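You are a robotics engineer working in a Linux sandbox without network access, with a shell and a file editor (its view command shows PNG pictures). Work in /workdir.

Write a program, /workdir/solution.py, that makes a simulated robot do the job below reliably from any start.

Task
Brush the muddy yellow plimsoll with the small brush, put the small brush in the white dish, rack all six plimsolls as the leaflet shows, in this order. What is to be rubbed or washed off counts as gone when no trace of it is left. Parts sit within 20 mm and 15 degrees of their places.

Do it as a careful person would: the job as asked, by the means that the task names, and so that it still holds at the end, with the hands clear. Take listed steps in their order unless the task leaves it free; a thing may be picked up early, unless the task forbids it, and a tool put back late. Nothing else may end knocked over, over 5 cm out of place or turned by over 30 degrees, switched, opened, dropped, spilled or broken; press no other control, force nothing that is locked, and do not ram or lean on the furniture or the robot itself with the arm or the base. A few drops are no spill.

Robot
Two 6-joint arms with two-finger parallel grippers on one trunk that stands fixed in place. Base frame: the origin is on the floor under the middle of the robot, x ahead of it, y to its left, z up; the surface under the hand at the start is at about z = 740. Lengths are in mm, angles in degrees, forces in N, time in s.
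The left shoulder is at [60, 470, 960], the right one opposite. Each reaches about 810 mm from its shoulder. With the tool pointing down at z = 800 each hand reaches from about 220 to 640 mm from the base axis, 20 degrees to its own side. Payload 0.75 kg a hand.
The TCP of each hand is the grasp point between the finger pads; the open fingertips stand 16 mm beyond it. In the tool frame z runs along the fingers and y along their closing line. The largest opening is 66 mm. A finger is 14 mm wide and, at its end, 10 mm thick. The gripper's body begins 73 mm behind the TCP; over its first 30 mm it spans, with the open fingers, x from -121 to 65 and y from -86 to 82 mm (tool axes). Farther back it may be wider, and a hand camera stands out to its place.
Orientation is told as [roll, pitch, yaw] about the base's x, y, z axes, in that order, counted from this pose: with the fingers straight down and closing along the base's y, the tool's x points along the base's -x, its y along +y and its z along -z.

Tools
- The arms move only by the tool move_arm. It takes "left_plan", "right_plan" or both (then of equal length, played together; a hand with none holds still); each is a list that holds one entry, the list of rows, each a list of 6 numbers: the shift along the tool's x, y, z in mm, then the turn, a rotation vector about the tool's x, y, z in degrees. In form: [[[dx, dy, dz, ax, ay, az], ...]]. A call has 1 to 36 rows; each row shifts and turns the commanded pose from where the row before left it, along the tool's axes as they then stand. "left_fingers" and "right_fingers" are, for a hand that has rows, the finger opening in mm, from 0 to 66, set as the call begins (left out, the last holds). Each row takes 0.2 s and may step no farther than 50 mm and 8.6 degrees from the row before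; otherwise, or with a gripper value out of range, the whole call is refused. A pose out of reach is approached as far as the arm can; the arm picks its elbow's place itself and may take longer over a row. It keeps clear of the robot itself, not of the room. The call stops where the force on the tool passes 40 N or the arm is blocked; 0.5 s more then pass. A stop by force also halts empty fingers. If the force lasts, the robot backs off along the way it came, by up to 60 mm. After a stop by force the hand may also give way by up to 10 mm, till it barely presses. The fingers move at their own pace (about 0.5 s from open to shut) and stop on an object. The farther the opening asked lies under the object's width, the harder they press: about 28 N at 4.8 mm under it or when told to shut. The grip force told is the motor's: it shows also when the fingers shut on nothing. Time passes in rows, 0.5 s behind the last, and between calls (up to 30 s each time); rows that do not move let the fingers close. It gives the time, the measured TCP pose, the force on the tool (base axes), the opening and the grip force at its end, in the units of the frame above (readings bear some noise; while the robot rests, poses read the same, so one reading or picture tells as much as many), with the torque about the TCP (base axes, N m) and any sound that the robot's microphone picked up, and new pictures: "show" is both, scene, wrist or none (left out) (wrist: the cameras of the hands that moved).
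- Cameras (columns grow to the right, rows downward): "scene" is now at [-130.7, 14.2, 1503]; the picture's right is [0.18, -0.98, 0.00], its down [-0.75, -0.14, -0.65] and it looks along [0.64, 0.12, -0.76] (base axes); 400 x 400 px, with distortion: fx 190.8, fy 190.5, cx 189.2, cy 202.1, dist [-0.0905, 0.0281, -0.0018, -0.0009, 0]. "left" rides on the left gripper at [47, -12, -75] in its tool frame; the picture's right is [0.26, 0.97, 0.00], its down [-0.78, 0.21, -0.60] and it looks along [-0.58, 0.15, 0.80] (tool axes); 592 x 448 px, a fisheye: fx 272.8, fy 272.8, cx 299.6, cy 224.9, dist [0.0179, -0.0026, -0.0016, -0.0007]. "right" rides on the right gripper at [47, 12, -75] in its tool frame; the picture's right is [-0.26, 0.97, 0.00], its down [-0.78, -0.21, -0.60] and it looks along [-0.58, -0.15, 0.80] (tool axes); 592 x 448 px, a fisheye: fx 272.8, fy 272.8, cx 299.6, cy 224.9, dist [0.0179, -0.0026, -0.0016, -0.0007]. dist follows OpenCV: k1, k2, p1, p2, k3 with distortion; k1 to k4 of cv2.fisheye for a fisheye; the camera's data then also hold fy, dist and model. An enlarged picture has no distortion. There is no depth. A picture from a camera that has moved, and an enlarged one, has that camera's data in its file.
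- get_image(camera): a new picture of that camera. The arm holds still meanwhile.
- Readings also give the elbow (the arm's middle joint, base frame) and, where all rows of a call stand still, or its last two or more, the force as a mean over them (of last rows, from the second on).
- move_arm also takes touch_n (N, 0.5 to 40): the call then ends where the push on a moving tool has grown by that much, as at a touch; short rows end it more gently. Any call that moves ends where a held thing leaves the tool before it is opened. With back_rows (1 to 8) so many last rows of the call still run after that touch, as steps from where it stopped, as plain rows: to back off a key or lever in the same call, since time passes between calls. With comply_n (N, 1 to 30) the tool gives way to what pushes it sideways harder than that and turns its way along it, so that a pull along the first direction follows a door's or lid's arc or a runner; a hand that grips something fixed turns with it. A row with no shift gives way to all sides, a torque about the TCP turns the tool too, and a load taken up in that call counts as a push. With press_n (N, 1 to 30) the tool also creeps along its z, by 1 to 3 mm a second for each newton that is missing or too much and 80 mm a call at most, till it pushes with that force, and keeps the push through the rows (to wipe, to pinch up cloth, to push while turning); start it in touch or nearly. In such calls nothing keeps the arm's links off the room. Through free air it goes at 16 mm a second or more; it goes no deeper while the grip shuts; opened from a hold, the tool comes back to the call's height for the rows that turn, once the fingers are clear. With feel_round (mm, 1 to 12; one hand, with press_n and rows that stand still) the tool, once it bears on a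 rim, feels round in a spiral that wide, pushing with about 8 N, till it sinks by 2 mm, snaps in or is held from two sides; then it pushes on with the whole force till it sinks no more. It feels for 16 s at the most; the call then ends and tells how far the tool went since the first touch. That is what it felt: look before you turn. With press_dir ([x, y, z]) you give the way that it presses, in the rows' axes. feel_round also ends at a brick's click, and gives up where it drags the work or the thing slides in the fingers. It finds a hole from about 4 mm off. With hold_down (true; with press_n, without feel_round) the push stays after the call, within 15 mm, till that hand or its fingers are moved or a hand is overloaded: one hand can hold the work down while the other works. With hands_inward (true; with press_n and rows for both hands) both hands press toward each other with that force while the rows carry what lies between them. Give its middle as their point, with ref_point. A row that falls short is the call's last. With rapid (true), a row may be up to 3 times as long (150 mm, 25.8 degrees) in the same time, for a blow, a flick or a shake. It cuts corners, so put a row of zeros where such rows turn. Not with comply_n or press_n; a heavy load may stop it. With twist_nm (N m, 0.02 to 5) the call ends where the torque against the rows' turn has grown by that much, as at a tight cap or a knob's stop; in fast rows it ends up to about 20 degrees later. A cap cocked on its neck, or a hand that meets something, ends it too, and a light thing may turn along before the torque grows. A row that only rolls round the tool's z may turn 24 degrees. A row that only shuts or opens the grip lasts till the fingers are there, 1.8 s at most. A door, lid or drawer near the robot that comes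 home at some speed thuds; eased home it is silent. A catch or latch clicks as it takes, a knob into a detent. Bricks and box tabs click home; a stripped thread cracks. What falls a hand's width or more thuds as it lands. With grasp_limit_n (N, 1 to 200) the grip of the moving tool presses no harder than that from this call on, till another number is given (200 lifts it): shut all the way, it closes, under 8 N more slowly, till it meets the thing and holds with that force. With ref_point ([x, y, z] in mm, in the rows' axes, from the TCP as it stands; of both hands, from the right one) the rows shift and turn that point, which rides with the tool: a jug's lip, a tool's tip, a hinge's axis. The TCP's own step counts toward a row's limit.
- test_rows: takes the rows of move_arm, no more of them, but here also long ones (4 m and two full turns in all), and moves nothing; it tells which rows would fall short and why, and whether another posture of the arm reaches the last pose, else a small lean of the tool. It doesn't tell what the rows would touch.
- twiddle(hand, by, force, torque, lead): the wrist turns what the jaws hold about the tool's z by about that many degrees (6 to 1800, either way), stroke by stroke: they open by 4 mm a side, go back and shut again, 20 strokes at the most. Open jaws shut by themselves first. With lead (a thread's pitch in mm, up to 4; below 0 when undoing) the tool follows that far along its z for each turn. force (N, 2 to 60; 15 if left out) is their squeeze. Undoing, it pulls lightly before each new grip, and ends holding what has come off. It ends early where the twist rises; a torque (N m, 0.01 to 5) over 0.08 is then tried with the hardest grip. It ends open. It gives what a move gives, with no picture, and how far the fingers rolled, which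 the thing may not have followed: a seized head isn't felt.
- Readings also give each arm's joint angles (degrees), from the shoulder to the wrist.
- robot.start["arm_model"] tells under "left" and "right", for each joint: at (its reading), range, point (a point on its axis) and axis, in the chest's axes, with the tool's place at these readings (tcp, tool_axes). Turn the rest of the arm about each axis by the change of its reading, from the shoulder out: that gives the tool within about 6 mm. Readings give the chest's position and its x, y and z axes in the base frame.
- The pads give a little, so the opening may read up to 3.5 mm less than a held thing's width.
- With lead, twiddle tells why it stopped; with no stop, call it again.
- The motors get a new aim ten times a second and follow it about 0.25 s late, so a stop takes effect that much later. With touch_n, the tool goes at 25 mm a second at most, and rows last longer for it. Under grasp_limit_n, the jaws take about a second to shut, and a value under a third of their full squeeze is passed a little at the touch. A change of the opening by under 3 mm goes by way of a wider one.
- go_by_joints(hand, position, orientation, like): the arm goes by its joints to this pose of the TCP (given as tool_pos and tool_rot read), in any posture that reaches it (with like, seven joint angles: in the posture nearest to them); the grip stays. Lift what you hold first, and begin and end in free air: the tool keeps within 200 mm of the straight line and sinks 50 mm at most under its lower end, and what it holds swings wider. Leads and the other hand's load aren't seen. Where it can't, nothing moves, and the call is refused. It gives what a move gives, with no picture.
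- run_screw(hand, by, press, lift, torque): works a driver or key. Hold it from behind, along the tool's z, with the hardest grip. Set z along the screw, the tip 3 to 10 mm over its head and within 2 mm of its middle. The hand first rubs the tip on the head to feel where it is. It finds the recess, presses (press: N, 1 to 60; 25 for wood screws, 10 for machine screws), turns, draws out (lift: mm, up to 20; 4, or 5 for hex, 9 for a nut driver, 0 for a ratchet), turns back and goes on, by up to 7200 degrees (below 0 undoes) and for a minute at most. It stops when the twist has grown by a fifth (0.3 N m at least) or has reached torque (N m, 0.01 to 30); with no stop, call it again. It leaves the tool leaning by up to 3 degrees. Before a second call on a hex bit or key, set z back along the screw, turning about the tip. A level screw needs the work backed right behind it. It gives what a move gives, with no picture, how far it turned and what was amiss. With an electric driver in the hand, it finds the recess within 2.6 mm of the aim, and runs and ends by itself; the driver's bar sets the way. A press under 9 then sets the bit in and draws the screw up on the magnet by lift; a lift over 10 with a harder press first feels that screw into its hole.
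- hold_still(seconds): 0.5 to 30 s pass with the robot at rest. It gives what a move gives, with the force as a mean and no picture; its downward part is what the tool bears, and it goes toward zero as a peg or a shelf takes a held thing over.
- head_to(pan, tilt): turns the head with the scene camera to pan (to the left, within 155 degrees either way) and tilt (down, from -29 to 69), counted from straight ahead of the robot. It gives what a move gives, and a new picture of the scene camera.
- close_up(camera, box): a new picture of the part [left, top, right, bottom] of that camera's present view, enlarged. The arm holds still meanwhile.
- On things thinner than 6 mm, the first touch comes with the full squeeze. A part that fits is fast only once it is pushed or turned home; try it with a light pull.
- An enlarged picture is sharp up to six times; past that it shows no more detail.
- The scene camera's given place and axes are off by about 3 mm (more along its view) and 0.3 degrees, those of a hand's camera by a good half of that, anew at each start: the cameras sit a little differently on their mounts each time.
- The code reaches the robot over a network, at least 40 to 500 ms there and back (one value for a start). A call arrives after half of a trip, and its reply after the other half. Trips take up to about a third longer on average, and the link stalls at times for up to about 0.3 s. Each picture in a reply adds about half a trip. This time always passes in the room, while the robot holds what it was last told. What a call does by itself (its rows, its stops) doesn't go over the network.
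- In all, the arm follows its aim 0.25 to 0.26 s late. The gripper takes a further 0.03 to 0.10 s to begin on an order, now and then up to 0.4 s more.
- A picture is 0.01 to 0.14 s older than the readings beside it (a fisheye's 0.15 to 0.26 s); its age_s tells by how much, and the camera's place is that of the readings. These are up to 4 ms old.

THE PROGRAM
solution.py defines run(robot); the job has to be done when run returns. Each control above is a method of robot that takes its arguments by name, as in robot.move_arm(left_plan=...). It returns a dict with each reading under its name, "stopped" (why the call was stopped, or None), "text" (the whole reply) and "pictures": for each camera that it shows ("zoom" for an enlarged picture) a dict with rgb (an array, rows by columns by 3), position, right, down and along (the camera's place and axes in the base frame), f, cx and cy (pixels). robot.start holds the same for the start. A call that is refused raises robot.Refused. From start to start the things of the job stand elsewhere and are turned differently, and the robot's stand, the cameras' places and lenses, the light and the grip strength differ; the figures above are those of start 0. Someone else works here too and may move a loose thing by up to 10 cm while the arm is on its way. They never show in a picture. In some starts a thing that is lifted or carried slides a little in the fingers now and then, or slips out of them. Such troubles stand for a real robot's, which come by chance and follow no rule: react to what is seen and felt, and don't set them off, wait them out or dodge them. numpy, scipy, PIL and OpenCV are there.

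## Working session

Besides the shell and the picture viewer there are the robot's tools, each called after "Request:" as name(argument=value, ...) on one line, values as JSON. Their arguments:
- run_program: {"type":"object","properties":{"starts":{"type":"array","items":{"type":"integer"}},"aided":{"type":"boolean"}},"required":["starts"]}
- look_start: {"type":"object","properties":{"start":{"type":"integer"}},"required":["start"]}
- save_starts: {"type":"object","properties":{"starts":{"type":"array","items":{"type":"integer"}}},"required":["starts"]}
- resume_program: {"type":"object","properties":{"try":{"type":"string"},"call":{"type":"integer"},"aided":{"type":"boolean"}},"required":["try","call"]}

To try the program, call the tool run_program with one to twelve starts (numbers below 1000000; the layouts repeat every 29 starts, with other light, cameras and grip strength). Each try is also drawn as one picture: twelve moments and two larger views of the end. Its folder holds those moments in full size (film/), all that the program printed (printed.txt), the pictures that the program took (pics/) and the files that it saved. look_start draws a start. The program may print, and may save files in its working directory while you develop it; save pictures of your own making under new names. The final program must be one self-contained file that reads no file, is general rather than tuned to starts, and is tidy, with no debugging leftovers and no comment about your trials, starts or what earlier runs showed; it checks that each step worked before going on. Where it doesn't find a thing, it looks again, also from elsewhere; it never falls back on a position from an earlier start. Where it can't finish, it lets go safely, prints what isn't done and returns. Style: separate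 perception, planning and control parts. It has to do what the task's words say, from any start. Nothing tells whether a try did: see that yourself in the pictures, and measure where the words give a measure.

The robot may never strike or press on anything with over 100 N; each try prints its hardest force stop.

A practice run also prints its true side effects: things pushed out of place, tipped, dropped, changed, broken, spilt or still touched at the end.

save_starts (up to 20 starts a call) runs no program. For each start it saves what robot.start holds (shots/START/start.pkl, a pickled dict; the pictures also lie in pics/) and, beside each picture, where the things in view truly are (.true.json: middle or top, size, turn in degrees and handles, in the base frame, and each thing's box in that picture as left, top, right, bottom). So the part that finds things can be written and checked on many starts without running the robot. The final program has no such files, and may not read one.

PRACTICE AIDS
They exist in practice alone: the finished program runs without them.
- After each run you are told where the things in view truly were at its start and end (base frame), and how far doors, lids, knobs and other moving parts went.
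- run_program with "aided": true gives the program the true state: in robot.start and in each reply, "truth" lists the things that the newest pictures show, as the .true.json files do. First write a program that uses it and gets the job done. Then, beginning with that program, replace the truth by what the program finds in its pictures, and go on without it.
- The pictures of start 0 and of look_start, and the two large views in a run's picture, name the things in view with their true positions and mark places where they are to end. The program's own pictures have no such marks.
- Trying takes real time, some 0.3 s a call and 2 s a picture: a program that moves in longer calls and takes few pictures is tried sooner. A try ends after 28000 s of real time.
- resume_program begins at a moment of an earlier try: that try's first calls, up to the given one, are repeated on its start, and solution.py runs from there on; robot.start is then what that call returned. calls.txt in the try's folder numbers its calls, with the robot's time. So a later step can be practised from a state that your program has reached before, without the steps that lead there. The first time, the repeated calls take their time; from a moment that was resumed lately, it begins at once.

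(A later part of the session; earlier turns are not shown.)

```bash
cd /workdir; cat src/p4a_planning.py
```

```text
# =============================================================================
# Planning: grasps, places and paths
# =============================================================================

JOINT_LOW = np.array([-170, -90, 30, -130, 18, -170])
JOINT_HIGH = np.array([170, 66, 160, 130, 120, 170])
LEANS = (0, 10, -10, 20, -20, 30, -30, 40, -40)
HOVER = 70.0
DETOUR = 3.0        # the cost of setting a thing down on the way
HARDLY = 14.0       # the cost above which a thing that is in the hand is rather taken anew
STROKE = 16.0       # how far the brush goes to either side
SLOPE = 11.0        # of the brush's face, down towards the toe
ENTRY = 56.0        # how far a pushing hand comes in along its fingers
PLAY = 16.0         # by how much the fingers are wider than what they come down on
PARKED = {"left": shift(250, 600, 1080) @ POINTING_DOWN, "right": shift(250, -560, 1080) @ POINTING_DOWN}


def raised(pose, height):
    return shift(z=height) @ pose


def above(tool, height):
    """The tool drawn up as steeply as it can be without a finger moving towards what is between them."""
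    return shift(*unit((0, 0, 1) - tool[Z, Y] * tool[:3, Y]) * height) @ tool


def backed(tool, far):
    """The tool drawn back along its fingers."""
    return tool @ shift(z=-far)


def hand_points(opening):
    return np.vstack([finger_points(opening), BODY_SKIN])


OPEN_HAND = hand_points(FULLY_OPEN)


def grasps_of(shape, leans=LEANS):
    """(cost, tool pose in the thing's frame): across its width, leaning along its length."""
    grasps = [(cost + (lean / 25) ** 2, hold @ turn(Y, lean) @ turn(Z, flip) @ POINTING_DOWN)
              for cost, hold in shape.holds for lean in leans for flip in (0, 180)]
    return [(cost, grasp) for cost, grasp in grasps
            if min(solid.distance(carry(grasp, BODY_SKIN)).min() for solid in shape.solids) > 6]


class Obstacles:
    """A snapshot of placed solids above the table."""

    def __init__(self, parts):
        self.parts = [(inverse(pose), solid) for pose, solid in parts]
        corners = [carry(pose, solid.corners) for pose, solid in parts]
        self.low = np.array([c.min(0) for c in corners]).reshape(-1, 3)
        self.high = np.array([c.max(0) for c in corners]).reshape(-1, 3)

    def distance(self, pose, points, enough=30.0):
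        """The least distance of the placed points from any solid, up to what is enough."""
        points = carry(pose, points)
        low, high, least = self.low - enough, self.high + enough, enough
        for k in np.flatnonzero(((low < points.max(0)) & (high > points.min(0))).all(1)):
            back, solid = self.parts[k]
            near = points[((points > low[k]) & (points < high[k])).all(1)]
            least = solid.distance(carry(back, near)).min(initial=least)
        return least

    def clearance(self, pose, points, enough=30.0):
        """The same, and from the table, whose level is known better."""
        return min(self.distance(pose, points, enough), 2 * ((points @ pose[Z, :3]).min() + pose[Z, 3] - TABLE_Z))


@dataclass
class Place:
    """A pose for a thing, in the frame of the thing that it goes on or into."""
    base: str
    pose: np.ndarray
    cost: float = 0.0
    contact: float = None   # for brushing: where along its length the brush bears, amid its strokes
    sweep: tuple = ((0, 0, 0),)     # the shifts, in the thing's axes, that the hand goes through there

    def where(self, world):
        return world.pose(self.base) @ self.pose


@dataclass
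class Leg:
    """One hand takes a thing, with the tool at `grasp` in the thing's frame, to a goal or to a stop on the way."""
    hand: str
    grasp: np.ndarray
    place: Place
    cost: float
    final: bool = True


class Planner:
    def __init__(self, world):
        self.world = world
        self.setbacks = []      # (hand, tool pose) where something has gone wrong

    def solids(self, but=()):
        return self.world.solids([name for name in self.world.things if name not in but]) + [(np.eye(4), STAND)]

    def obstacles(self, but=(), arm=None):
        return Obstacles(self.solids(but) + (self.world.arm_solids(arm) if arm else []))

    def reach(self, hand, tool):
        """The joint readings for a tool pose, or None where the arm would be near a limit or its stand."""
        joints = self.world.joints_for(hand, tool)
        if joints is None or (joints < JOINT_LOW).any() or (joints > JOINT_HIGH).any():
            return None
        if STAND.distance(tool[:3, 3]) < 200 and STAND.distance(carry(tool_at(hand, joints), OPEN_HAND)).min() < 4:
            return None
        return joints

    # ---- grasps

    def strain(self, hand, tool, clear=raised):
        """A cost for being at a pose and getting clear of it: for a stretched arm, and for setbacks there."""
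        low = self.reach(hand, tool)
        high = None if low is None else self.reach(hand, clear(tool, HOVER))
        if high is None or abs(high - low).max() > 45:
            return np.inf
        stretch = sum(np.interp(q[2], (30, 50), (1, 0)) + np.interp(q[4], (18, 35), (1, 0)) for q in (low, high)) / 2
        return stretch + sum(1.5 for who, pose in self.setbacks if who == hand
                             and np.linalg.norm((pose - tool)[:2, 3]) < 25 and gap(pose, tool)[1] < 12)

    @staticmethod
    def tightness(tool, points, obstacles):
        """A cost for coming down to a pose with open fingers; infinite where the hand would touch."""
        room = 12.0
        for height in (0, 20, 40):
            room = obstacles.clearance(above(tool, height), points, room)
            if room <= 2:
                return np.inf
        return ((12 - room) / 4) ** 2

    def options(self, name):
        """(cost, hand, grasp) for each way to hold a thing; the first is the present one, if it is held."""
        thing = self.world.things[name]
        present = [(0, thing.hand, inverse(self.world.grip(name)))] if thing.hand else []
        return present + [(cost, hand, grasp) for cost, grasp in grasps_of(thing.shape) for hand in HANDS]

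    def holding(self, name, options, poses, obstacles, spent=0, limit=np.inf, wary=1):
        """What each option has cost so far, plus having the thing at some poses; infinite past a limit."""
        points = hand_points(self.world.things[name].shape.width + PLAY)
        costs = spent + np.array([cost / 2 for cost, _, _ in options])
        for k, (_, hand, grasp) in enumerate(options):
            if costs[k] < limit:
                costs[k] += wary * max(self.strain(hand, pose @ grasp) for pose in poses)
            if costs[k] < limit:
                costs[k] += max(self.tightness(pose @ grasp, points, obstacles) for pose in poses)
        return np.where(costs < limit, costs, np.inf)

    def taking(self, name, options):
        """The cost of each option with the thing where it is."""
        if self.world.things[name].hand:
            return np.r_[0, np.full(len(options) - 1, np.inf)]
        return self.holding(name, options, [self.world.pose(name)], self.obstacles([name]))

    def leaving(self, name, options, place, spent=0, limit=np.inf):
        """What each option has cost so far, plus having the thing at a place."""
        obstacles = self.obstacles([name] if place.base == "rack" else [name, place.base])
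        poses, spent = [place.where(self.world) @ shift(*end) for end in place.sweep], spent + place.cost
        if place.contact is None:
            return self.holding(name, options, poses, obstacles, spent, limit)
        levers = np.array([grasp[X, 3] - place.contact for _, _, grasp in options])
        return self.holding(name, options, poses, obstacles, spent + (levers / 12) ** 2, limit, wary=3)

    def straight_leg(self, name, options, spent, goals, limit=np.inf):
        """The cheapest leg that ends at one of the goals; its hand is None if none costs less than a limit."""
        best = Leg(None, None, None, limit)
        for goal in sorted(goals, key=lambda goal: goal.cost):
            costs = self.leaving(name, options, goal, spent, best.cost)
            if costs.min() < best.cost:
                best = Leg(*options[np.argmin(costs)][1:], goal, costs.min())
        return best

    def lifting(self, name):
        """The easiest way to take a thing up, wherever it is to go."""
        options = self.options(name)
        costs = self.taking(name, options)
        _, hand, grasp = options[np.argmin(costs)]
        return Leg(hand if np.isfinite(costs.min()) else None, grasp, None, costs.min())

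    def next_leg(self, name, goals):
        """The first leg of the cheapest way to one of the goals: straight there, or by way of a stop."""
        options = self.options(name)
        taking = self.taking(name, options)
        best = self.straight_leg(name, options, taking, goals)
        if best.cost < (HARDLY if self.world.things[name].hand else taking.min() + DETOUR + 1):
            return best
        easiest = self.straight_leg(name, options, 0, goals).cost
        ending = np.min([self.leaving(name, options, goal, 0, easiest + 4) for goal in goals] or [np.inf], axis=0)
        stops = self.free_places(name)
        for stop in stops:
            if best.cost <= taking.min() + easiest + DETOUR + 2 * stop.cost + 1:
                break
            second = self.leaving(name, options, stop, ending + DETOUR, best.cost - taking.min()).min()
            costs = self.leaving(name, options, stop, taking + second, best.cost)
            if costs.min() < best.cost:
                best = Leg(*options[np.argmin(costs)][1:], stop, costs.min(), final=False)
        if best.hand or np.isinf(easiest):
            return best
        stops = [stop for stop in stops if max(gap(stop.where(self.world), self.world.pose(name))) > 40]
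        return replace(self.straight_leg(name, options, taking, stops), final=False)

    # ---- free places

    def free_places(self, name, on_rack=True, middle=0, span=200):
        """Roomy places on the table or on the rack, between the arms or about some other y; the best first."""
        shape, rack, ground = self.world.things[name].shape, self.world.pose("rack"), self.world.ground
        obstacles, places = self.obstacles([name]), []
        for x, y, yaw in grid(np.arange(200, 600, 25), np.arange(-span, span + 1, 25), np.arange(-180, 180, 22.5)):
            pose = flat(x, middle + y, TABLE_Z, yaw)
            if ground.distance(carry(pose, shape.skin)).max() < 0:
                room = min(obstacles.distance(raised(pose, height), shape.skin, 28) for height in (0, 40))
                if room > 12:
                    places.append(Place("rack", inverse(rack) @ pose, (28 - room) / 28 + abs(y) / 400))
        beside = self.obstacles([name, "rack"])
        for y, yaw, flip in grid(np.arange(-200, 201, 25), (-40, -20, 0, 20, 40), (0, 180)):
            pose = flat(2, y, RACK.TOP, yaw + flip)
            if on_rack and abs((rack @ pose)[Y, 3]) < 120 and beside.distance(rack @ pose, shape.skin) > 20:
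                places.append(Place("rack", pose, 1 + abs(yaw) / 80))
        return sorted(places, key=lambda place: place.cost)

    def place_nearby(self, name):
        """A free place for a held thing that its hand gets to with little ado; None if there is none."""
        pose, options = self.world.pose(name), self.options(name)[:1]
        places = self.free_places(name, on_rack=not self.world.things[name].loose, middle=pose[Y, 3], span=300)
        ways = [np.dot(gap(pose, place.where(self.world)), (1 / 100, 1 / 60)) + 10 * (place.pose[Z, 3] > 30)
                for place in places]
        places = [replace(place, cost=place.cost + way) for place, way in zip(places, ways)]
        return self.straight_leg(name, options, 0, places).place

    def clearing_leg(self, name):
        """(shoe, leg) that takes the shoe nearest to a thing well away from it; None if none is near."""
        world = self.world
        pose, skin = world.pose(name), world.things[name].shape.skin
        room = {key: Obstacles(world.solids([key])).distance(pose, skin, 60) for key in PLIMSOLLS
                if key != name and key in world.things and world.pose(key)[Z, 3] < TABLE_Z + 20}
        for shoe in sorted((key for key in room if room[key] < 60), key=room.get):
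            places = [place for place in self.free_places(shoe, False, world.pose(shoe)[Y, 3], 300)
                      if gap(pose, place.where(world))[0] > 240]
            options = self.options(shoe)
            leg = self.straight_leg(shoe, options, self.taking(shoe, options), places)
            if leg.hand:
                return shoe, leg
        return None

    # ---- passing a tipped thing from hand to hand

    @staticmethod
    def crowding(shape, first, second):
        """A cost for having both hands on a thing, while either goes in or out along its fingers."""
        giver = Obstacles(finger_solids(first, shape.width + PLAY) + [(first, solid) for solid in HAND_BODY])
        points, room = hand_points(shape.upright.width + PLAY), 28.0
        for out, back in ((0, 0), (0, 35), (35, 0), (0, 70), (70, 0)):
            room = giver.distance(shift(*first[:3, Z] * out) @ backed(second, back), points, room)
            if room < 12:
                return np.inf
        return ((28 - room) / 8) ** 2

    def meeting(self, name, giver, first, second, limit):
        """(cost, pose of the thing) in mid-air where both hands come at it from their own sides."""
        across = Rotation.align_vectors([(0, MIRROR[giver], 0)], [first[:3, Z] - second[:3, Z]])[0]
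        facing, best = nudge(np.eye(4), np.r_[0, 0, 0, across.as_rotvec(degrees=True)]), (limit, None)
        obstacles = self.obstacles([name])
        for x, yaw, spin in grid((360, 440), (0, 20, -20), np.arange(0, 360, 20)):
            pose = flat(x, 0, TABLE_Z + 190, yaw) @ turn(Y, spin) @ facing
            tools = {giver: pose @ first, other(giver): pose @ second}
            cost = sum(1 + tool[Z, Z] for tool in tools.values())
            for hand, tool in tools.items():
                cost += self.strain(hand, tool, backed) if cost < best[0] else 0
            if cost < best[0] and all(obstacles.clearance(backed(tool, far), OPEN_HAND) >= 30
                                      for tool in tools.values() for far in (0, HOVER)):
                best = cost, pose
        return best

    def handover(self, name):
        """(leg, grasp): one hand offers a tipped thing, the other takes it as an upright one; None if they can't."""
        shape, options = self.world.things[name].shape, self.options(name)
        seconds = [(cost / 4, shape.lie @ grasp) for cost, grasp in grasps_of(shape.upright)]
        costs = self.taking(name, options)[:, None] + [cost for cost, _ in seconds]
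        best, least = None, costs.min() + 7
        for i, k in zip(*np.unravel_index(np.argsort(costs, axis=None), costs.shape)):
            (_, hand, first), second = options[i], seconds[k][1]
            if costs[i, k] >= least - 1.5:
                break
            cost = costs[i, k] + (self.crowding(shape, first, second) if gap(first, second)[0] > 40 else np.inf)
            extra, pose = self.meeting(name, hand, first, second, least - cost) if cost < least else (0, None)
            if pose is not None:
                least = cost + extra
                best = Leg(hand, first, Place("rack", inverse(self.world.pose("rack")) @ pose), least), second
        return best

    # ---- paths

    def lifted(self, hand, tool, height, drawn_in):
        """Joints for the tool at least so high and drawn in towards the shoulder, further if need be."""
        inward = unit((SHOULDER[hand][:3, 3] - tool[:3, 3]) * (1, 1, 0))
        for far in np.arange(drawn_in, drawn_in + 160, 20):
            joints = self.reach(hand, shift(*inward * far) @ raised(tool, max(0, height - tool[Z, 3])))
            if joints is not None:
                return joints
        return None

    def line(self, hand, goals):
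        """Joint waypoints that take the tool straight from pose to pose."""
        path = []
        for start, goal in zip([self.world.tool(hand), *goals], goals):
            far, turned = gap(start, goal)
            parts = np.linspace(0, 1, int(max(far / 10, turned / 4)) + 2)[1:]
            path += [self.world.joints_for(hand, blend(start, goal, part)) for part in parts]
        if any(joints is None for joints in path):
            raise Trouble(f"the {hand} hand can't reach that far")
        return path

    def bulk(self, hand, opening):
        """Points on a hand and its load, in the tool's frame."""
        held = self.world.held_by(hand)
        load = [carry(self.world.grip(held), self.world.things[held].shape.skin)] if held else []
        return np.vstack([hand_points(opening), *load])

    def way_up(self, hand):
        """The nearest pose that the hand and its load can slide to and rise from; None if there is none."""
        tool, points = self.world.tool(hand), self.bulk(hand, self.world.stances[hand].opening)
        obstacles = self.obstacles([self.world.held_by(hand), "dish"])
        snug = min(obstacles.distance(tool, points), 2) - 2
        offsets = np.unique(np.r_[-24:25:6, -132:133:12])
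        for x, y, yaw in sorted(grid(offsets, offsets, np.arange(-80, 81, 20)), key=np.linalg.norm):
            aside = nudge(tool, np.array([x, y, 0, 0, 0, yaw]))
            parts = np.linspace(0, 1, int(np.linalg.norm((x, y, yaw)) / 5) + 2)[1:]
            if (all(obstacles.distance(raised(aside, height), points, 4) > 2 for height in (24, 8, 16, 34, 46, 60))
                    and np.isfinite(self.strain(hand, aside))
                    and all(obstacles.distance(blend(tool, aside, part), points, 4) > snug for part in parts)):
                return aside
        return None

    def headroom(self, hand):
        """How far a loaded hand can go straight down before it or its load meets something."""
        tool, points = self.world.tool(hand), self.bulk(hand, self.world.stances[hand].opening)
        obstacles, to_table = self.obstacles([self.world.held_by(hand)]), carry(tool, points)[:, Z].min() - TABLE_Z
        return next((depth for depth in np.arange(0, to_table, 2)
                     if obstacles.distance(raised(tool, -depth), points) < -2), to_table)

    def route(self, hand, goal, opening):
        """Joint waypoints that take the hand and its load to a pose, clear of everything."""
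        world = self.world
        start, first, last = world.tool(hand), world.stances[hand].joints, self.reach(hand, goal)
        if last is None:
            raise Trouble(f"the {hand} hand can't reach that far")
        points, obstacles = self.bulk(hand, opening), self.obstacles([world.held_by(hand)], other(hand))
        ends = [(tool[:3, 3], obstacles.clearance(tool, points) - 3) for tool in (start, goal)]

        def spare(path):
            least = np.inf
            for a, b in zip([first] + path, path):
                for joints in np.linspace(a, b, int((abs(b - a) / (2, 2, 2, 5, 4, 6)).max()) + 2)[1:]:
                    tool = world.tool_for(hand, joints)
                    needed = min(22, *(room + np.linalg.norm(tool[:3, 3] - end) / 8 for end, room in ends))
                    least = min(least, obstacles.clearance(tool, points) - needed)
                    if least < -12:
                        return least
            return least

        paths = [[last]]
        for drawn_in, height in itertools.product((0, 70, 150), (870, 910, 950, 1000, 1060)):
            out, back = (self.lifted(hand, tool, height, drawn_in) for tool in (start, goal))
            paths += [[joints for joints in via if joints is not None] + [last] for via in ([out], [back], [out, back])]
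        best, most = None, -12
        for path in paths:
            room = spare(path)
            if room >= 0:
                return path
            if room > most:
                best, most = path, room
        if best is None:
            raise Trouble(f"no clear path was found for the {hand} hand")
        return best

    # ---- looking

    def lookouts(self, hand, point):
        """Tool poses from which the hand's camera sees a point between the fingers, each from another side."""
        shoulder, poses = SHOULDER[hand][:2, 3], []
        towards = point[:2] - shoulder
        spot = shoulder + unit(towards) * np.clip(np.linalg.norm(towards), 350, 650)
        for height, yaw in ((960, 0), (925, 45), (925, -45)):
            facing = flat(*spot, height, np.degrees(np.arctan2(towards[Y], towards[X])) + yaw)
            line = [facing @ shift(x=-back) @ POINTING_DOWN for back in range(50, 300, 20)]
            poses += [pose for pose in line
                      if np.linalg.norm(pose[:2, 3] - shoulder) < 530 and self.reach(hand, pose) is not None][:1]
        return poses

    def viewpoint(self, hand, name):
        """A tool pose nearby from which the camera looks past the hand's load at a shoe's toe, or None."""
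        world, held = self.world, self.world.held_by(hand)
        tool, shoe, best = world.tool(hand), world.pose(name), (np.inf, None)
        toe, rest = carry(shoe, oval(30, 32, 25, 12) + (55, 0, 0)), carry(shoe, oval(62, 24, 30, 12) - (12, 0, 0))
        cap = (shoe @ turn(Y, 25))[:3, Z]
        own = (finger_solids(np.eye(4), world.stances[hand].opening)
               + [(world.grip(held), solid) for solid in world.things[held].shape.solids])
        others = world.solids(set(world.things) - {name, held})
        for yaw, x, y, height in grid((0, 40, -40), np.arange(-120, 121, 20), np.arange(-120, 121, 20), (105, 135)):
            pose = nudge(tool, np.array([x, y, TABLE_Z + height - tool[Z, 3], 0, 0, yaw]))
            camera = pose @ world.mounts[hand]
            sight = unit(toe.mean(0) - camera[:3, 3])
            cost = 2 + sight @ cap - sight @ camera[:3, Z] + np.hypot(x, y) / 1000 + abs(yaw) / 200
            if cost < best[0] and self.reach(hand, pose) is not None:
                points = np.vstack([toe, rest])
                hidden = unit(points - camera[:3, 3]) @ camera[:3, Z] < 0.66
                for place, solid in others + [(pose @ place, solid) for place, solid in own]:
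                    hidden |= solid.hides(carry(inverse(place), camera[:3, 3]), carry(inverse(place), points))
                if not hidden[:len(toe)].any() and cost + hidden.mean() < best[0]:
                    best = cost + hidden.mean(), pose
        return best[1]

    def out_of_the_way(self, hand):
        """Where a hand waits: parked if it is empty, else over its own end of the table with its load level."""
        if not self.world.held_by(hand):
            return PARKED[hand]
        tool, ends = self.world.tool(hand), self.world.ground.corners[:, Y]
        spot = np.array([310, np.clip(-400 * MIRROR[hand], ends.min() + 30, ends.max() - 30), TABLE_Z + 140])
        for yaw in sorted(range(-180, 180, 30), key=abs):
            pose = nudge(tool, np.r_[spot - tool[:3, 3], 0, 0, yaw])
            if self.reach(hand, pose) is not None:
                return pose
        return tool

    # ---- brushing

    def brushing_places(self, name, askews=(0, 14, -14, 28, -28)):
        """Places for the brush across a shoe's toe, where its strokes stay clear of all else.

        Strokes along the shoe would shove it away, and a hold far from the contact lets the brush swing.
        """
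        shoe, obstacles = self.world.things[name].shape, self.obstacles([name, "brush"])
        tilt = turn(Y, SLOPE)
        height = ((shoe.toe[shoe.toe[:, X] > 34] - shoe.TOE_MIDDLE) @ tilt[:3, Z]).max()
        places = [Place(name, shift(*shoe.TOE_MIDDLE) @ tilt @ flat(0, 0, height, across + askew) @ shift(x=-contact),
                        (askew / 14) ** 2 + (contact / 24) ** 2, contact, ((-STROKE, 0, 0), (STROKE, 0, 0)))
                  for across, askew, contact in grid((90, -90), askews, (0, 12, -12, 24, -24))]
        return [place for place in places
                if all(obstacles.clearance(place.where(self.world) @ shift(end, 0, -3), BRUSH.skin) > 6
                       for end in (-STROKE, STROKE))]

    def brushing_stop(self, name):
        """A place on the table where a shoe is so much easier to brush that it pays to move it; else None."""
        holds, options = self.options("brush"), self.options(name)
        taking, lifting = self.taking("brush", holds), self.taking(name, options)
        taker = holds[np.argmin(taking)][1]
        taking = np.minimum(taking, [taking.min() + DETOUR * (1.5 if hand == taker else 2.5) for _, hand, _ in holds])
        best, least = None, self.straight_leg("brush", holds, taking, self.brushing_places(name)).cost - DETOUR
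        for stop in self.free_places(name, on_rack=False):
            if least <= taking.min() + lifting.min() + stop.cost + 1.5:
                break
            moving = self.leaving(name, options, stop, lifting, least - taking.min()).min()
            if np.isfinite(moving):
                with self.world.supposing(name, SHAPES[name], stop.where(self.world)):
                    leg = self.straight_leg("brush", holds, taking + moving, self.brushing_places(name, [0]), least)
                if leg.hand:
                    best, least = stop, leg.cost
        return best


class Brushing:
    """Sets how hard to brush: as lightly as will do, since a hard stroke shoves the shoe along."""

    def __init__(self):
        self.depth, self.mud, self.touches, self.clean_looks = 3.5, None, 0, 0

    def note(self, mud, shoved):
        """Take in what a touch of the brush has done."""
        if shoved > 12:
            self.depth = max(self.depth - 1, 2)
        elif mud > 1 and self.mud - mud < 0.3:
            self.depth = min(self.depth + 1.5, 11)
        self.mud, self.touches = mud, self.touches + 1
        self.clean_looks = self.clean_looks + 1 if mud < 1 else 0

    def done(self):
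        """One more touch follows the first clean look, for traces too faint to be seen."""
        return self.clean_looks >= 2
```

```bash
cd /workdir; cat src/p5_control.py
```

```text
# =============================================================================
# Control: the arms
# =============================================================================

BRISK, CAREFUL, SCRUBBING, CREEPING = 35.0, 14.0, 10.0, 5.0      # mm a row
MOST_ROWS, STILL = 36, [0.0] * 6
SUNK = 10.0     # how far a thing that has slid is taken to hang below its first hold


def between(a, b):
    """Joint angles in small steps from a, exclusive, to b."""
    return np.linspace(a, b, int(abs(b - a).max() / 0.5) + 2)[1:]


class Arm:
    """Turns joint paths into rows, leading each joint by the lag that its friction causes."""

    def __init__(self, hand):
        self.hand, self.opening, self.opening_sent = hand, FULLY_OPEN, None
        self.learnt = np.zeros((2, 6))

    def lag(self, joints):
        """Command less reading when running forwards and backwards; the shoulder's grows with the reach."""
        reach = np.hypot(*(tool_at(self.hand, joints) - SHOULDER[self.hand])[:2, 3]) / 500
        return self.learnt + [[0.1, 0.35 - 0.7 * reach, 0.15, 0.2, 0.2, 0.2],
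                              [-0.1, -0.25 - 1.55 * reach, -0.7, -0.2, -0.25, -0.2]]

    def rest_at(self, stance, stopped):
        """Take the command to be where the arm stands; after a stop that is only roughly so."""
        self.aim, self.aimed, self.run, self.stopped = stance.tool, stance.joints, np.zeros(6), stopped

    def rows(self, stance, path, pace):
        """Rows along the waypoints, of at most `pace` mm each and slowing down at the end."""
        aims, lead, self.run = [self.aimed], self.aimed - stance.joints, np.zeros(6)
        way = np.zeros(6)
        for a, b in zip([stance.joints] + path, path):
            self.run = np.where(self.run * (b - a) < 0, 0, self.run) + b - a
            way = np.where(abs(self.run) > 0.15, np.sign(self.run), way)
            aims += list(between(a, b) + np.select([way > 0, way < 0], self.lag(b), lead))
        fine = [self.aim] + [tool_at(self.hand, joints) for a, b in zip(aims, aims[1:]) for joints in between(a, b)]
        steps = np.array([gap(a, b) for a, b in zip(fine, fine[1:])])
        done = np.r_[0, np.cumsum(np.maximum(steps[:, 0] / pace, steps[:, 1] / min(7.5, pace / 3)))]
        sizes = np.r_[0.5, np.ones(max(0, int(done[-1]))), 0.5, 0.2]
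        rows = []
        for place in np.interp(np.cumsum(sizes) / sizes.sum() * done[-1], done, np.arange(len(fine))):
            k = min(int(place), len(fine) - 2)
            aim = blend(fine[k], fine[k + 1], place - k)
            rows.append(step_between(self.aim, aim).tolist())
            self.aim = aim
        self.aimed = aims[-1]
        return rows

    def learn(self, stance):
        """Joints that have just run some way show their lag in that direction."""
        surplus = self.aimed - stance.joints - self.lag(stance.joints)
        self.learnt = np.clip(self.learnt + np.array([self.run > 0.8, self.run < -0.8]) * surplus / 2, -0.7, 0.7)


class Motion:
    """Moves the hands and keeps the world's record of how they stand."""

    def __init__(self, robot, world, planner):
        self.robot, self.world, self.planner = robot, world, planner
        self.arms = {hand: Arm(hand) for hand in HANDS}
        self.note(robot.start)
        for hand in HANDS:
            self.take_over(hand)

    def note(self, reply):
        self.reading, self.world.stances = reply, {hand: Stance(reply, hand) for hand in HANDS}

    def take_over(self, hand):
        """Send an arm to where it stands, which makes its commanded pose known."""
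        position, orientation, joints = (list(self.reading[f"{hand}_{key}"])
                                         for key in ("tool_pos", "tool_rot", "joint angles"))
        self.arms[hand].rest_at(self.world.stances[hand], stopped=False)
        self.note(self.robot.go_by_joints(hand=hand, position=position, orientation=orientation, like=joints))

    def send(self, hand, rows, **options):
        arm = self.arms[hand]
        for first in range(0, len(rows), MOST_ROWS):
            orders = {f"{hand}_plan": [rows[first:first + MOST_ROWS]]}
            if arm.opening != arm.opening_sent:
                orders[f"{hand}_fingers"] = arm.opening_sent = float(arm.opening)
            reply = self.robot.move_arm(**orders, **options)
            self.note(reply)
            if reply["stopped"] or "out of reach" in reply["text"]:
                arm.rest_at(self.world.stances[hand], stopped=True)
                raise Trouble(f"the {hand} arm stopped: {reply['stopped'] or 'out of reach'}")
        return reply

    def follow(self, hand, path, pace, free=True):
        """Go along joint waypoints; only moves through free air tell the joints' lag."""
        arm = self.arms[hand]
        self.send(hand, arm.rows(self.world.stances[hand], path, pace) + [STILL] * 2)
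        if free and not arm.stopped:
            arm.learn(self.world.stances[hand])

    def travel(self, hand, tool):
        self.follow(hand, self.planner.route(hand, tool, self.arms[hand].opening), BRISK)

    def slide(self, hand, tool, pace=CAREFUL, free=True):
        self.follow(hand, self.planner.line(hand, [tool]), pace, free)

    def settle(self, hand, tool, pace=CAREFUL):
        """Go straight to a pose, and correct once if the hand is not there."""
        for _ in range(2):
            self.slide(hand, tool, pace)
            miss = gap(self.world.tool(hand), tool)[0]
            if miss > 12:
                raise Trouble(f"the {hand} hand is held up {miss:.0f} mm short of its aim")
            if miss < 3.5:
                return

    def fingers(self, hand, opening):
        self.arms[hand].opening = opening
        self.send(hand, [STILL] * 4)
        return self.world.stances[hand].opening

    def rise(self, hand):
        """Draw the hand and its load up, sliding out first from under whatever is above them."""
        aside = self.planner.way_up(hand)
        if aside is None and self.world.held_by(hand):
            raise Trouble(f"the {self.world.held_by(hand)} can't be lifted from where it is")
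        if aside is None:
            self.slide(hand, backed(self.world.tool(hand), ENTRY), free=False)
        elif max(gap(aside, self.world.tool(hand))) > 1:
            self.slide(hand, raised(aside, 1), CREEPING, free=False)
        self.slide(hand, raised(self.world.tool(hand), HOVER))

    def park(self, hand):
        pose = self.planner.out_of_the_way(hand)
        if gap(self.world.tool(hand), pose)[0] > 40:
            self.travel(hand, pose)


# =============================================================================
# Control: the cameras
# =============================================================================

WORK_AREA = grid((170, 760), (-520, 720), [TABLE_Z])


class Lookout:
    """Takes pictures and keeps the world up to date with them."""

    def __init__(self, robot, world, planner, motion):
        self.robot, self.world, self.planner, self.motion = robot, world, planner, motion
        self.head = View("scene", robot.start["pictures"]["scene"], world.stances)
        for hand in HANDS:
            camera = View(hand, robot.start["pictures"][hand], world.stances).pose
            world.mounts[hand] = inverse(pose_read(robot.start, hand)) @ camera

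    def from_hand(self, hand):
        return self.world.view(hand, self.motion.send(hand, [STILL], show="wrist")["pictures"][hand])

    def zoom(self, whole, points, least):
        """An enlarged square of a camera's picture around the points, at least so many pixels wide."""
        pixels = whole.pixels(carry(inverse(self.world.camera(whole)), points))
        size = np.array(whole.rgb.shape[1::-1])
        side = min(max(least, np.ptp(pixels, axis=0).max()), size.min())
        corner = np.clip((pixels.min(0) + pixels.max(0) - side) / 2, 0, size - side)
        reply = self.robot.close_up(camera=whole.camera, box=[int(v) for v in (*corner, *(corner + side))])
        return self.world.view(whole.camera, reply["pictures"]["zoom"])

    def close_view(self, point, taken):
        """The sharpest picture of a place from the head; one already taken, if it is well inside that."""
        for view in taken:
            pixel = view.pixels(carry(inverse(self.world.camera(view)), point))
            if abs(pixel / view.rgb.shape[1::-1] - 0.5).max() < 0.24:
                return view
        taken.append(self.zoom(self.head, [point], 66))
        return taken[-1]

    def missing(self):
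        return [name for name in SHAPES if name not in self.world.things]

    def moved(self):
        """The missing things that are taken to be upright."""
        return [name for name in self.missing() if name not in self.world.fallen]

    def find_from_head(self, name, overview, taken):
        world, tried = self.world, []
        if name in ("rack", "leaflet"):
            return world.search(overview, name, 0.5)
        for guess in world.places_for(overview, name, SHAPES[name]):
            view = self.close_view(guess[:3, 3], taken)
            if view not in tried and world.search(view, name, 0.76):
                return True
            tried.append(view)
        return False

    def survey(self):
        """From the head: forget what is gone from its place, and seek all that isn't known."""
        world, taken = self.world, []
        for name in [name for name, thing in world.things.items() if thing.shape not in (RACK, LEAFLET)]:
            if not world.things[name].hand:
                world.loosen(name, World.NUDGED)
                if world.observe(self.close_view(world.pose(name)[:3, 3], taken)).lacks(name):
                    world.forget(name)
        if self.moved():
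            overview, seen = self.zoom(self.head, WORK_AREA, 100), len(taken)
            for name in self.moved():
                self.find_from_head(name, overview, taken)
            for view in taken[seen:]:
                world.observe(view)

    def seek_in(self, view):
        """Seek what has been moved in a hand's picture."""
        for name in self.moved():
            if name != "leaflet":
                self.world.search(view, name, 0.76)

    def all_found(self):
        return not set(self.missing()) - {"leaflet"}

    def roam(self, hands):
        """Seek what is missing with the hands' cameras: where it last was, then along the rack."""
        world = self.world
        spots = [world.last_seen[name] for name in self.missing() if name in world.last_seen]
        spots += list(carry(world.pose("rack"), grid((0, -170), (-220, 220, 0, -400, 400), [0])))
        for spot in spots:
            hand = min(hands, key=lambda hand: np.linalg.norm(SHOULDER[hand][:3, 3] - spot))
            self.motion.park(other(hand))
            views = []
            for tool in self.planner.lookouts(hand, spot):
                self.motion.travel(hand, tool)
                views.append(self.from_hand(hand))
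                world.observe(views[-1])
                self.seek_in(views[-1])
                if self.all_found():
                    return
            for name in self.missing():
                if views and name in TIPPED and name in world.last_seen:
                    world.search_fallen(views, name)
            if self.all_found():
                return
        world.fallen.clear()
        raise Trouble("not found: the " + " and the ".join(self.missing()))

    def calibrate(self, hand):
        """Learn an arm's errors, by looking from three sides at the shoes nearest to it."""
        spots = sorted((self.world.pose(name)[:3, 3] for name in PLIMSOLLS if name in self.world.things),
                       key=lambda spot: np.linalg.norm(spot - SHOULDER[hand][:3, 3]))
        known = 0
        for tool in self.planner.lookouts(hand, np.mean(spots[:3] or [self.world.pose("rack")[:3, 3]], axis=0)):
            self.motion.travel(hand, tool)
            view = self.from_hand(hand)
            known += bool(self.world.observe(view) if known else self.world.calibrate(view))
        if known < 2:
            raise Trouble(f"the {hand} camera's pictures don't match the head's")

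    def check(self, hand, name, needed=True):
        """Look with the hand: a thing, and those near the hand, have to be where they are thought to be."""
        world, view = self.world, self.from_hand(hand)
        fit = world.follow(view, name)
        if world.things[name].hand and fit.share(name) < 0.4:
            world.things[name].loose = True
            raise Trouble(f"the {name} can't be made out in the {hand} hand")
        gone = [key for key, thing in world.things.items() if thing.shape not in (RACK, LEAFLET) and not thing.hand
                and (not fit.shows(key) if key == name and needed else
                     fit.lacks(key) and np.linalg.norm((world.pose(key) - world.tool(hand))[:2, 3]) < 150)]
        if gone:
            for key in gone:
                world.forget(key, fallen=key == name and not world.held_by(hand))
            self.seek_in(view)
            raise Trouble("not where it was: the " + " and the ".join(gone))
        return view

    def mud_from_head(self, name):
        """How much mud the head's camera sees on a shoe's toe, with the hands out of the way."""
        for hand in HANDS:
            self.motion.park(hand)
        view = self.close_view(self.world.pose(name)[:3, 3], [])
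        if not self.world.follow(view, name).shows(name):
            raise Trouble(f"the {name} is not where it was")
        return self.world.mud(view, name)

    def mud(self, hand, name):
        """Find where a shoe has got to, and how much mud there is on its toe: with a hand's camera if it can."""
        world = self.world
        for _ in range(2):
            expected, viewpoint = world.pose(name), self.planner.viewpoint(hand, name)
            if viewpoint is None:
                break
            self.motion.travel(hand, viewpoint)
            whole = self.check(hand, name)
            close = self.zoom(whole, carry(world.pose(name), grid((5, 90), (-40, 40), [27])), 75)
            if world.observe(close).shows(name) and toe_shift(expected, world.pose(name)) < 10:
                return world.mud(close, name)
        return self.mud_from_head(name)


# =============================================================================
# Control: pushing, taking, brushing and leaving
# =============================================================================

class Handling:
    def __init__(self, world, planner, motion, lookout):
        self.world, self.planner, self.motion, self.lookout = world, planner, motion, lookout
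        self.grips, self.widths = {}, {}    # per hand, as the fingers shut

    def push(self, name, push):
        """Come in beside a thing or on its end, push or pull it, and see where it has got to."""
        world, motion, hand, before = self.world, self.motion, push.hand, self.world.pose(name)
        motion.arms[hand].opening, back = push.opening, shift(z=-ENTRY)
        motion.travel(hand, raised(push.start.where(world) @ back, 20))
        world.loosen(name, World.NUDGED)
        for stage, pace in ((back, CAREFUL), (np.eye(4), CREEPING)):
            self.lookout.check(hand, name, needed=False)
            if max(gap(before, world.pose(name))) > 4:
                return
            motion.settle(hand, push.start.where(world) @ stage, pace)
        start, end = push.start.where(world), push.end.where(world)
        if push.pinch:
            motion.fingers(hand, 0)
        motion.slide(hand, end, CREEPING, free=False)
        world.put(name, world.things[name].shape, push.outcome.where(world), World.UNKNOWN)
        if push.pinch:
            motion.fingers(hand, push.opening)
        else:
            end = blend(end, start, min(1, 5 / gap(end, start)[0]))
            motion.slide(hand, end, CREEPING, free=False)
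        motion.follow(hand, self.planner.line(hand, [end @ back, raised(end @ back, 20)]), CAREFUL, free=False)
        world.forget(name)
        motion.fingers(hand, FULLY_OPEN)
        self.lookout.seek_in(self.lookout.from_hand(hand))
        if not self.lookout.all_found():
            self.lookout.roam([hand])

    def pick(self, hand, name, grasp):
        """Come down on a thing, looking on the way, shut the fingers on it and lift it."""
        world, motion = self.world, self.motion
        shape, before = world.things[name].shape, world.pose(name)
        motion.arms[hand].opening = shape.width + PLAY
        motion.travel(hand, above(before @ grasp, HOVER))
        world.loosen(name, World.NUDGED)
        for height in (38, 0):
            self.lookout.check(hand, name)
            if max(gap(before, world.pose(name))) > 8:
                raise Trouble(f"the {name} lies otherwise than was thought")
            motion.settle(hand, above(world.pose(name) @ grasp, height))
        self.shut(hand, name, shape, world.pose(name))
        motion.rise(hand)
        self.check_hold(hand, name, 3)

    def shut(self, hand, name, shape, pose):
        """Shut the fingers on a thing; they have to stop at about its width."""
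        width = self.motion.fingers(hand, 0)
        if abs(width - shape.width) > 9:
            raise Trouble(f"the fingers shut to {width:.0f} mm on the {name}")
        self.grips[hand], self.widths[hand] = inverse(self.world.tool(hand)) @ pose, width
        self.world.put(name, shape, self.grips[hand], World.IN_HAND, hand)

    def hand_over(self, name, leg, grasp):
        """Offer a tipped thing in mid-air to the other hand, which takes it as it would an upright one."""
        world, motion, giver, taker = self.world, self.motion, leg.hand, other(leg.hand)
        shape = world.things[name].shape
        motion.travel(giver, self.tool_for(name, leg.place))
        self.check_hold(giver, name, 6)
        motion.arms[taker].opening = shape.upright.width + PLAY
        motion.travel(taker, backed(world.pose(name) @ grasp, HOVER))
        world.loosen(name, World.ASKEW)
        try:
            for far in (45, 20, 0):
                self.lookout.check(taker, name)
                motion.settle(taker, backed(world.pose(name) @ grasp, far))
            self.shut(taker, name, shape.upright, world.pose(name) @ shape.lie)
        finally:
            free = other(world.things[name].hand)
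            motion.fingers(free, max(shape.width, shape.upright.width) + PLAY)
            motion.slide(free, backed(world.tool(free), HOVER))
            motion.park(free)
        self.check_hold(taker, name, 6)

    def check_hold(self, hand, name, play):
        """Look at a held thing; the fingers must not have shut by more than some play since they took it."""
        if self.world.stances[hand].opening < self.widths[hand] - play:
            self.world.things[name].loose = True
            raise Trouble(f"the {name} has slid in the {hand} hand")
        self.lookout.check(hand, name)

    def tool_for(self, name, place):
        return place.where(self.world) @ inverse(self.world.grip(name))

    def lower(self, hand, name, place, heights):
        """Bring a held thing over a place and down by stages, looking before each."""
        for height in heights:
            self.check_hold(hand, name, 6)
            self.motion.settle(hand, raised(self.tool_for(name, place), height))

    def let_go(self, hand):
        """Open the fingers a little and draw them up."""
        world, name = self.world, self.world.held_by(hand)
        pose = world.pose(name)
        self.motion.fingers(hand, min(FULLY_OPEN, world.stances[hand].opening + 12))
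        world.put(name, world.things[name].shape, flat(*pose[:3, 3], yaw_of(pose)), World.LET_GO)
        self.motion.slide(hand, above(world.tool(hand), HOVER))

    def place(self, hand, name, place):
        self.motion.travel(hand, raised(self.tool_for(name, place), HOVER))
        self.lower(hand, name, place, (30, 7))
        self.motion.slide(hand, raised(self.tool_for(name, place), -1), CREEPING, free=False)
        self.let_go(hand)
        self.lookout.check(hand, name)

    def scrub(self, hand, place, depth):
        """Bear on a place with the bristles and go to and fro; the soft joints turn depth into force."""
        self.motion.travel(hand, raised(self.tool_for("brush", place), 40))
        self.lower(hand, "brush", place, [12])
        tool, along = raised(self.tool_for("brush", place), -depth), place.where(self.world)[:3, X] * STROKE
        self.motion.slide(hand, tool, CREEPING, free=False)
        self.world.loosen(place.base, World.SHOVED)
        strokes = [shift(*along * side) @ tool for side in (1, -1) * 3 + (0,)]
        self.motion.follow(hand, self.planner.line(hand, strokes), SCRUBBING, free=False)
        self.motion.slide(hand, raised(tool, depth + 40))

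    def set_down(self, hand):
        """Lower what the hand holds till it lands, and let go; a thing that has swung levels itself."""
        name = self.world.held_by(hand)
        self.motion.slide(hand, raised(self.world.tool(hand), -self.planner.headroom(hand)), SCRUBBING, free=False)
        self.let_go(hand)
        self.world.forget(name, fallen=True)

    def rescue(self, hand, name):
        """Get a thing that may fall onto the table, by the shortest way and without relying on pictures."""
        world = self.world
        world.things[name] = replace(world.things[name], anchor=self.grips[hand] @ shift(z=-SUNK))
        world.reset(name, World.IN_HAND)
        if world.pose(name)[Z, 3] - self.planner.headroom(hand) > TABLE_Z + 10:
            place = self.planner.place_nearby(name)
            if place:
                self.motion.travel(hand, raised(self.tool_for(name, place), HOVER))
        self.set_down(hand)

    def set_aside(self, hand):
        """Put what the hand holds down in a free place nearby."""
        name = self.world.held_by(hand)
        place = self.planner.place_nearby(name) if name else None
        if place:
            self.place(hand, name, place)
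        elif name:
            self.set_down(hand)

    def withdraw(self, hand):
        """After trouble: see to what the hand has lost or is losing, free the fingers, and get clear."""
        world, motion, name = self.world, self.motion, self.world.held_by(hand)
        if name and world.stances[hand].opening < 15:
            print(f"the {name} has slipped out of the {hand} hand")
            world.forget(name, fallen=True)
        elif name and world.things[name].loose:
            self.rescue(hand, name)
        elif name and self.planner.way_up(hand) is None:
            self.set_down(hand)
        name, opening = world.held_by(hand), world.stances[hand].opening
        if not name and motion.arms[hand].opening < opening - 3:
            motion.fingers(hand, min(FULLY_OPEN, opening + 12))
        if self.planner.obstacles([name]).clearance(world.tool(hand), self.planner.bulk(hand, opening), 40) < 35:
            motion.rise(hand)
        if motion.arms[hand].stopped:
            motion.take_over(hand)
```

```bash
cd /workdir; cat src/p6_job.py; cat dev/sub.py; cat dev/build.sh; cat dev/e0.py; cat dev/log.sh; cat dev/t48.py
```

```text
# =============================================================================
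# The job
# =============================================================================

GOALS = {"brush": [Place("dish", flat(0, 0, DISH.FLOOR, yaw)) for yaw in (0, 180)],
         **{name: [Place("rack", RACK.place_of(shoe))] for name, shoe in PLIMSOLLS.items()}}


class Job:
    def __init__(self, robot):
        self.robot, self.world = robot, World()
        self.planner = Planner(self.world)
        self.motion = Motion(robot, self.world, self.planner)
        self.lookout = Lookout(robot, self.world, self.planner, self.motion)
        self.handling = Handling(self.world, self.planner, self.motion, self.lookout)
        self.calibrated, self.muddy, self.brushing = set(), None, Brushing()

    def steps(self):
        return ([("find everything", self.take_stock), ("brush the muddy plimsoll", self.brush_shoe),
                 ("put the brush in the dish", partial(self.put_away, "brush"))]
                + [(f"rack the {colour} plimsolls", partial(self.rack_pair, colour)) for colour in COLOURS]
                + [("see that all is in its place", self.look_over)])

    def persist(self, step, tries=12):
        """Do a step; after trouble, take stock and go on with it, unless the same trouble keeps coming."""
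        troubles = []
        while len(troubles) < tries and not (len(troubles) >= 4 and len(set(troubles[-4:])) == 1):
            try:
                if troubles:
                    self.recover()
                step()
                return True
            except (Trouble, self.robot.Refused) as trouble:
                print("trouble:", trouble)
                troubles.append(str(trouble))
        return False

    def recover(self):
        for hand in HANDS:
            self.planner.setbacks.append((hand, self.world.tool(hand)))
            self.handling.withdraw(hand)
        self.take_stock()

    def take_stock(self):
        """Know where everything is, and stand up what leans or has tipped over, the uppermost first."""
        for _ in range(4):
            self.find_all()
            fallen = [name for name in TIPPED if not self.world.stands(name)]
            if not fallen:
                return
            self.stand_up(max(fallen, key=lambda name: self.world.pose(name)[Z, 3]))
        raise Trouble(f"the {fallen[0]} does not stay upright")

    def find_all(self):
        """Find the things that aren't known, and the arms' errors."""
        for hand in HANDS:
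            if not self.world.held_by(hand):
                self.motion.arms[hand].opening = FULLY_OPEN
            self.motion.park(hand)
        self.lookout.survey()
        if "rack" in self.lookout.missing():
            raise Trouble("the rack was not found")
        for hand in sorted(set(HANDS) - self.calibrated):
            self.motion.park(other(hand))
            self.lookout.calibrate(hand)
            self.calibrated.add(hand)
        if not self.lookout.all_found():
            self.empty_hands()
            self.lookout.roam(HANDS)
        if self.world.ground is None:
            self.world.note_ground()

    def empty_hands(self):
        for hand in HANDS:
            self.handling.set_aside(hand)

    def make_room(self, name):
        """Push a thing, if need be, to where the fingers get round it; shoes that hinder that go first."""
        pusher = None
        for _ in range(20):
            if self.planner.lifting(name).cost < 5:
                return
            pusher = pusher if pusher and pusher.holds_good() else PushPlanner(self.planner, name)
            push = pusher.plan()
            clearing = None if push and push.prospect < 50 else self.planner.clearing_leg(name)
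            if clearing:
                pusher, (shoe, leg) = None, clearing
                self.take(shoe, leg)
                self.handling.place(leg.hand, shoe, leg.place)
            elif push:
                self.motion.park(other(push.hand))
                self.handling.push(name, push)
            else:
                return

    def take(self, name, leg):
        """Get a thing into the hand that is to carry it along a leg."""
        if leg.hand is None:
            raise Trouble(f"no way was found to move the {name}")
        self.motion.park(other(leg.hand))
        if not self.world.held_by(leg.hand):
            self.handling.pick(leg.hand, name, leg.grasp)

    def stand_up(self, name):
        """Set a fallen thing on a free place; one on its side or back goes from hand to hand on the way."""
        self.empty_hands()
        self.make_room(name)
        handover = isinstance(self.world.things[name].shape, Tipped) and self.planner.handover(name)
        if handover:
            self.take(name, handover[0])
            self.handling.hand_over(name, *handover)
        elif not self.world.stands(name):
            self.take(name, self.planner.lifting(name))
        self.empty_hands()

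    def fetch(self, name, goals):
        """Get a thing into a hand that can bring it to one of the goals; returns that last leg."""
        for _ in range(4):
            self.make_room(name)
            if isinstance(self.world.things[name].shape, Tipped):
                raise Trouble(f"the {name} has tipped over")
            leg = self.planner.next_leg(name, goals())
            self.take(name, leg)
            if leg.final:
                return leg
            self.handling.place(leg.hand, name, leg.place)
        raise Trouble(f"the {name} gets no nearer to its place")

    def move(self, name, goals):
        leg = self.fetch(name, lambda: goals)
        self.handling.place(leg.hand, name, leg.place)

    def fetch_brush(self):
        """Get the brush into a hand that can brush with it, moving the shoe first if that is easier."""
        places = partial(self.planner.brushing_places, self.muddy)
        if self.world.things["brush"].hand:
            leg = self.planner.straight_leg("brush", self.planner.options("brush")[:1], 0, places(), HARDLY)
            if leg.hand:
                return leg
        self.empty_hands()
        self.make_room("brush")
        stop = self.planner.brushing_stop(self.muddy)
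        if stop:
            self.move(self.muddy, [stop])
        return self.fetch("brush", places)

    def brush_shoe(self):
        """Brush the toe a few strokes at a time, and look at it after each touch."""
        brushing = self.brushing
        if self.muddy is None:
            yellow = [name for name, shoe in PLIMSOLLS.items() if shoe.colour == "yellow"]
            self.muddy = max(yellow, key=self.lookout.mud_from_head)
        while not brushing.done():
            if brushing.touches > 24:
                raise Trouble("mud still shows on the plimsoll")
            leg = self.fetch_brush()
            if brushing.mud is None:
                self.motion.travel(leg.hand, raised(self.handling.tool_for("brush", leg.place), HOVER))
                brushing.mud = self.lookout.mud(leg.hand, self.muddy)
            before = self.world.pose(self.muddy)
            self.handling.scrub(leg.hand, leg.place, brushing.depth)
            brushing.note(self.lookout.mud(leg.hand, self.muddy), toe_shift(before, self.world.pose(self.muddy)))

    def in_place(self, name):
        """Whether a thing stands well within the limits of its place, and the brushing is done."""
        world = self.world
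        gaps = [gap(goal.where(world), world.pose(name)) for goal in GOALS[name]]
        return (self.brushing.done() and world.stands(name) and not world.things[name].hand
                and any(far < 12 and turned < 10 for far, turned in gaps))

    def put_away(self, name):
        if not self.in_place(name):
            self.move(name, GOALS[name])
        if not self.in_place(name):
            raise Trouble(f"the {name} has not stayed in its place")

    def rack_pair(self, colour):
        """Rack the two shoes of a colour: first one that is held, else the one nearer to its place."""
        def way(name):
            far = gap(GOALS[name][0].where(self.world), self.world.pose(name))[0]
            return 0 if self.world.things[name].hand else far

        for name in sorted((name for name, shoe in PLIMSOLLS.items() if shoe.colour == colour), key=way):
            self.put_away(name)

    def look_over(self):
        """With the hands clear, see that everything is in its place, and put back what isn't."""
        for _ in range(3):
            self.take_stock()
            astray = sorted((name for name in GOALS if not self.in_place(name)),
                            key=lambda name: not self.world.things[name].hand)
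            if not astray:
                return
            for name in astray:
                self.put_away(name)
        raise Trouble("things do not stay in their places")

    def give_up(self):
        """Set down whatever is held, and take the hands out of the way."""
        for hand in HANDS:
            self.persist(partial(self.handling.set_aside, hand), 2)
            self.persist(partial(self.motion.park, hand), 2)


def run(robot):
    job = Job(robot)
    steps = job.steps()
    for done, (title, step) in enumerate(steps):
        if not job.persist(step):
            job.give_up()
            print("Not done:", "; ".join(title for title, _ in steps[done:]))
            return
    print("The job is done.")
def sub(path, old, new, count=1):
    s = open(path).read()
    assert s.count(old) >= 1, (path, old)
    open(path, 'w').write(s.replace(old, new) if count == 0 else s.replace(old, new, count))
g='src/p1_geometry.py'; sh='src/p2_shapes.py'; w='src/p3_perception.py'; p='src/p4a_planning.py'; b='src/p4b_pushing.py'; c='src/p5_control.py'; j='src/p6_job.py'
#!/bin/bash
cd /workdir; cat src/p*.py > dev/lib.py
if [ -n "$1" ]; then cat dev/lib.py dev/debug.py "$1" > solution.py; else cp dev/lib.py solution.py; fi
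python3 -m py_compile solution.py

#!/bin/bash
for d in /workdir/runs/$1*; do echo "== $d"; f=$d/log.txt; [ -f $f ] || f=$d/printed.txt; grep -vE "^  (#|obs|   miss|search [0-9]+ scene|search cand)|^\.?$|^STOCK" $f | cut -c1-${2:-200}; done
# closed loop with noise, many seeds on one map:  t48.py OUT NSEEDS LAYOUT [K=V ...]
src=open('/workdir/dev/t36.py').read()
exec(src[:src.index('ims=[];rng')].replace("s,e=back@p.start,back@p.end","s,e=back@p.start,back@p.end"))
import copy
for kv in sys.argv[4:]:
    k,v=kv.split('=');setattr(PushPlanner,k,eval(v))
a=sys.argv[3];s=int(a.rstrip('ybm'));ims=[]
name={'y':'right yellow plimsoll','b':'right blue plimsoll','m':'left yellow plimsoll'}.get(a[-1],'brush')
w,pl=make(s);pose0=w.pose(name)
for _ in range(2):
    cl=pl.clearing_leg(name)
    if cl and s in (3,8): w.put(cl[0],SHAPES[cl[0]],cl[1].place.where(w),w.FOUND)
t0=time.time();pp=PushPlanner(pl,name);print('map time',round(time.time()-t0),flush=True)
res=[]
for seed in range(int(sys.argv[2])):
    rng=np.random.default_rng(seed);tr=[]
    w.put(name,SHAPES[name],pose0@flat(*rng.normal(size=2)*1.5,0,rng.normal()*1.5),w.FOUND)
    for k in range(14):
        c=pl.taking(name,pl.options(name)).min()
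        if c<5 or abs(pp.state()[0])>110: break
        P=pp.plan()
        p=P and types.SimpleNamespace(hand=P.hand,opening=P.opening,start=P.start.where(w),end=P.end.where(w),outcome=P.outcome.where(w))
        tr.append(f'{pp.look_up(*[np.array([x]) for x in pp.state()])[1][0]:.0f}>{P and round(P.prospect)}')
        if len(ims)<28:
            im=draw(w,name,p,pose0);cv2.putText(im,f'{seed} {k} '+(f'{p.hand} o{p.opening} z{(p.start[:3,2]).round(2)}' if p else ''),(3,14),0,.45,(0,0,0));ims.append(cv2.resize(im,None,fx=.45,fy=.45,interpolation=cv2.INTER_AREA))
        if not p: break
        w.put(name,SHAPES[name],p.outcome if P.pinch else execute(pp,p,rng,2.0),w.FOUND);tr[-1]+='P'*P.pinch
    print(a,seed,'pushes',k,'taking',round(c,1),' '.join(tr),flush=True)
save(sys.argv[1],tile(ims,7))
```

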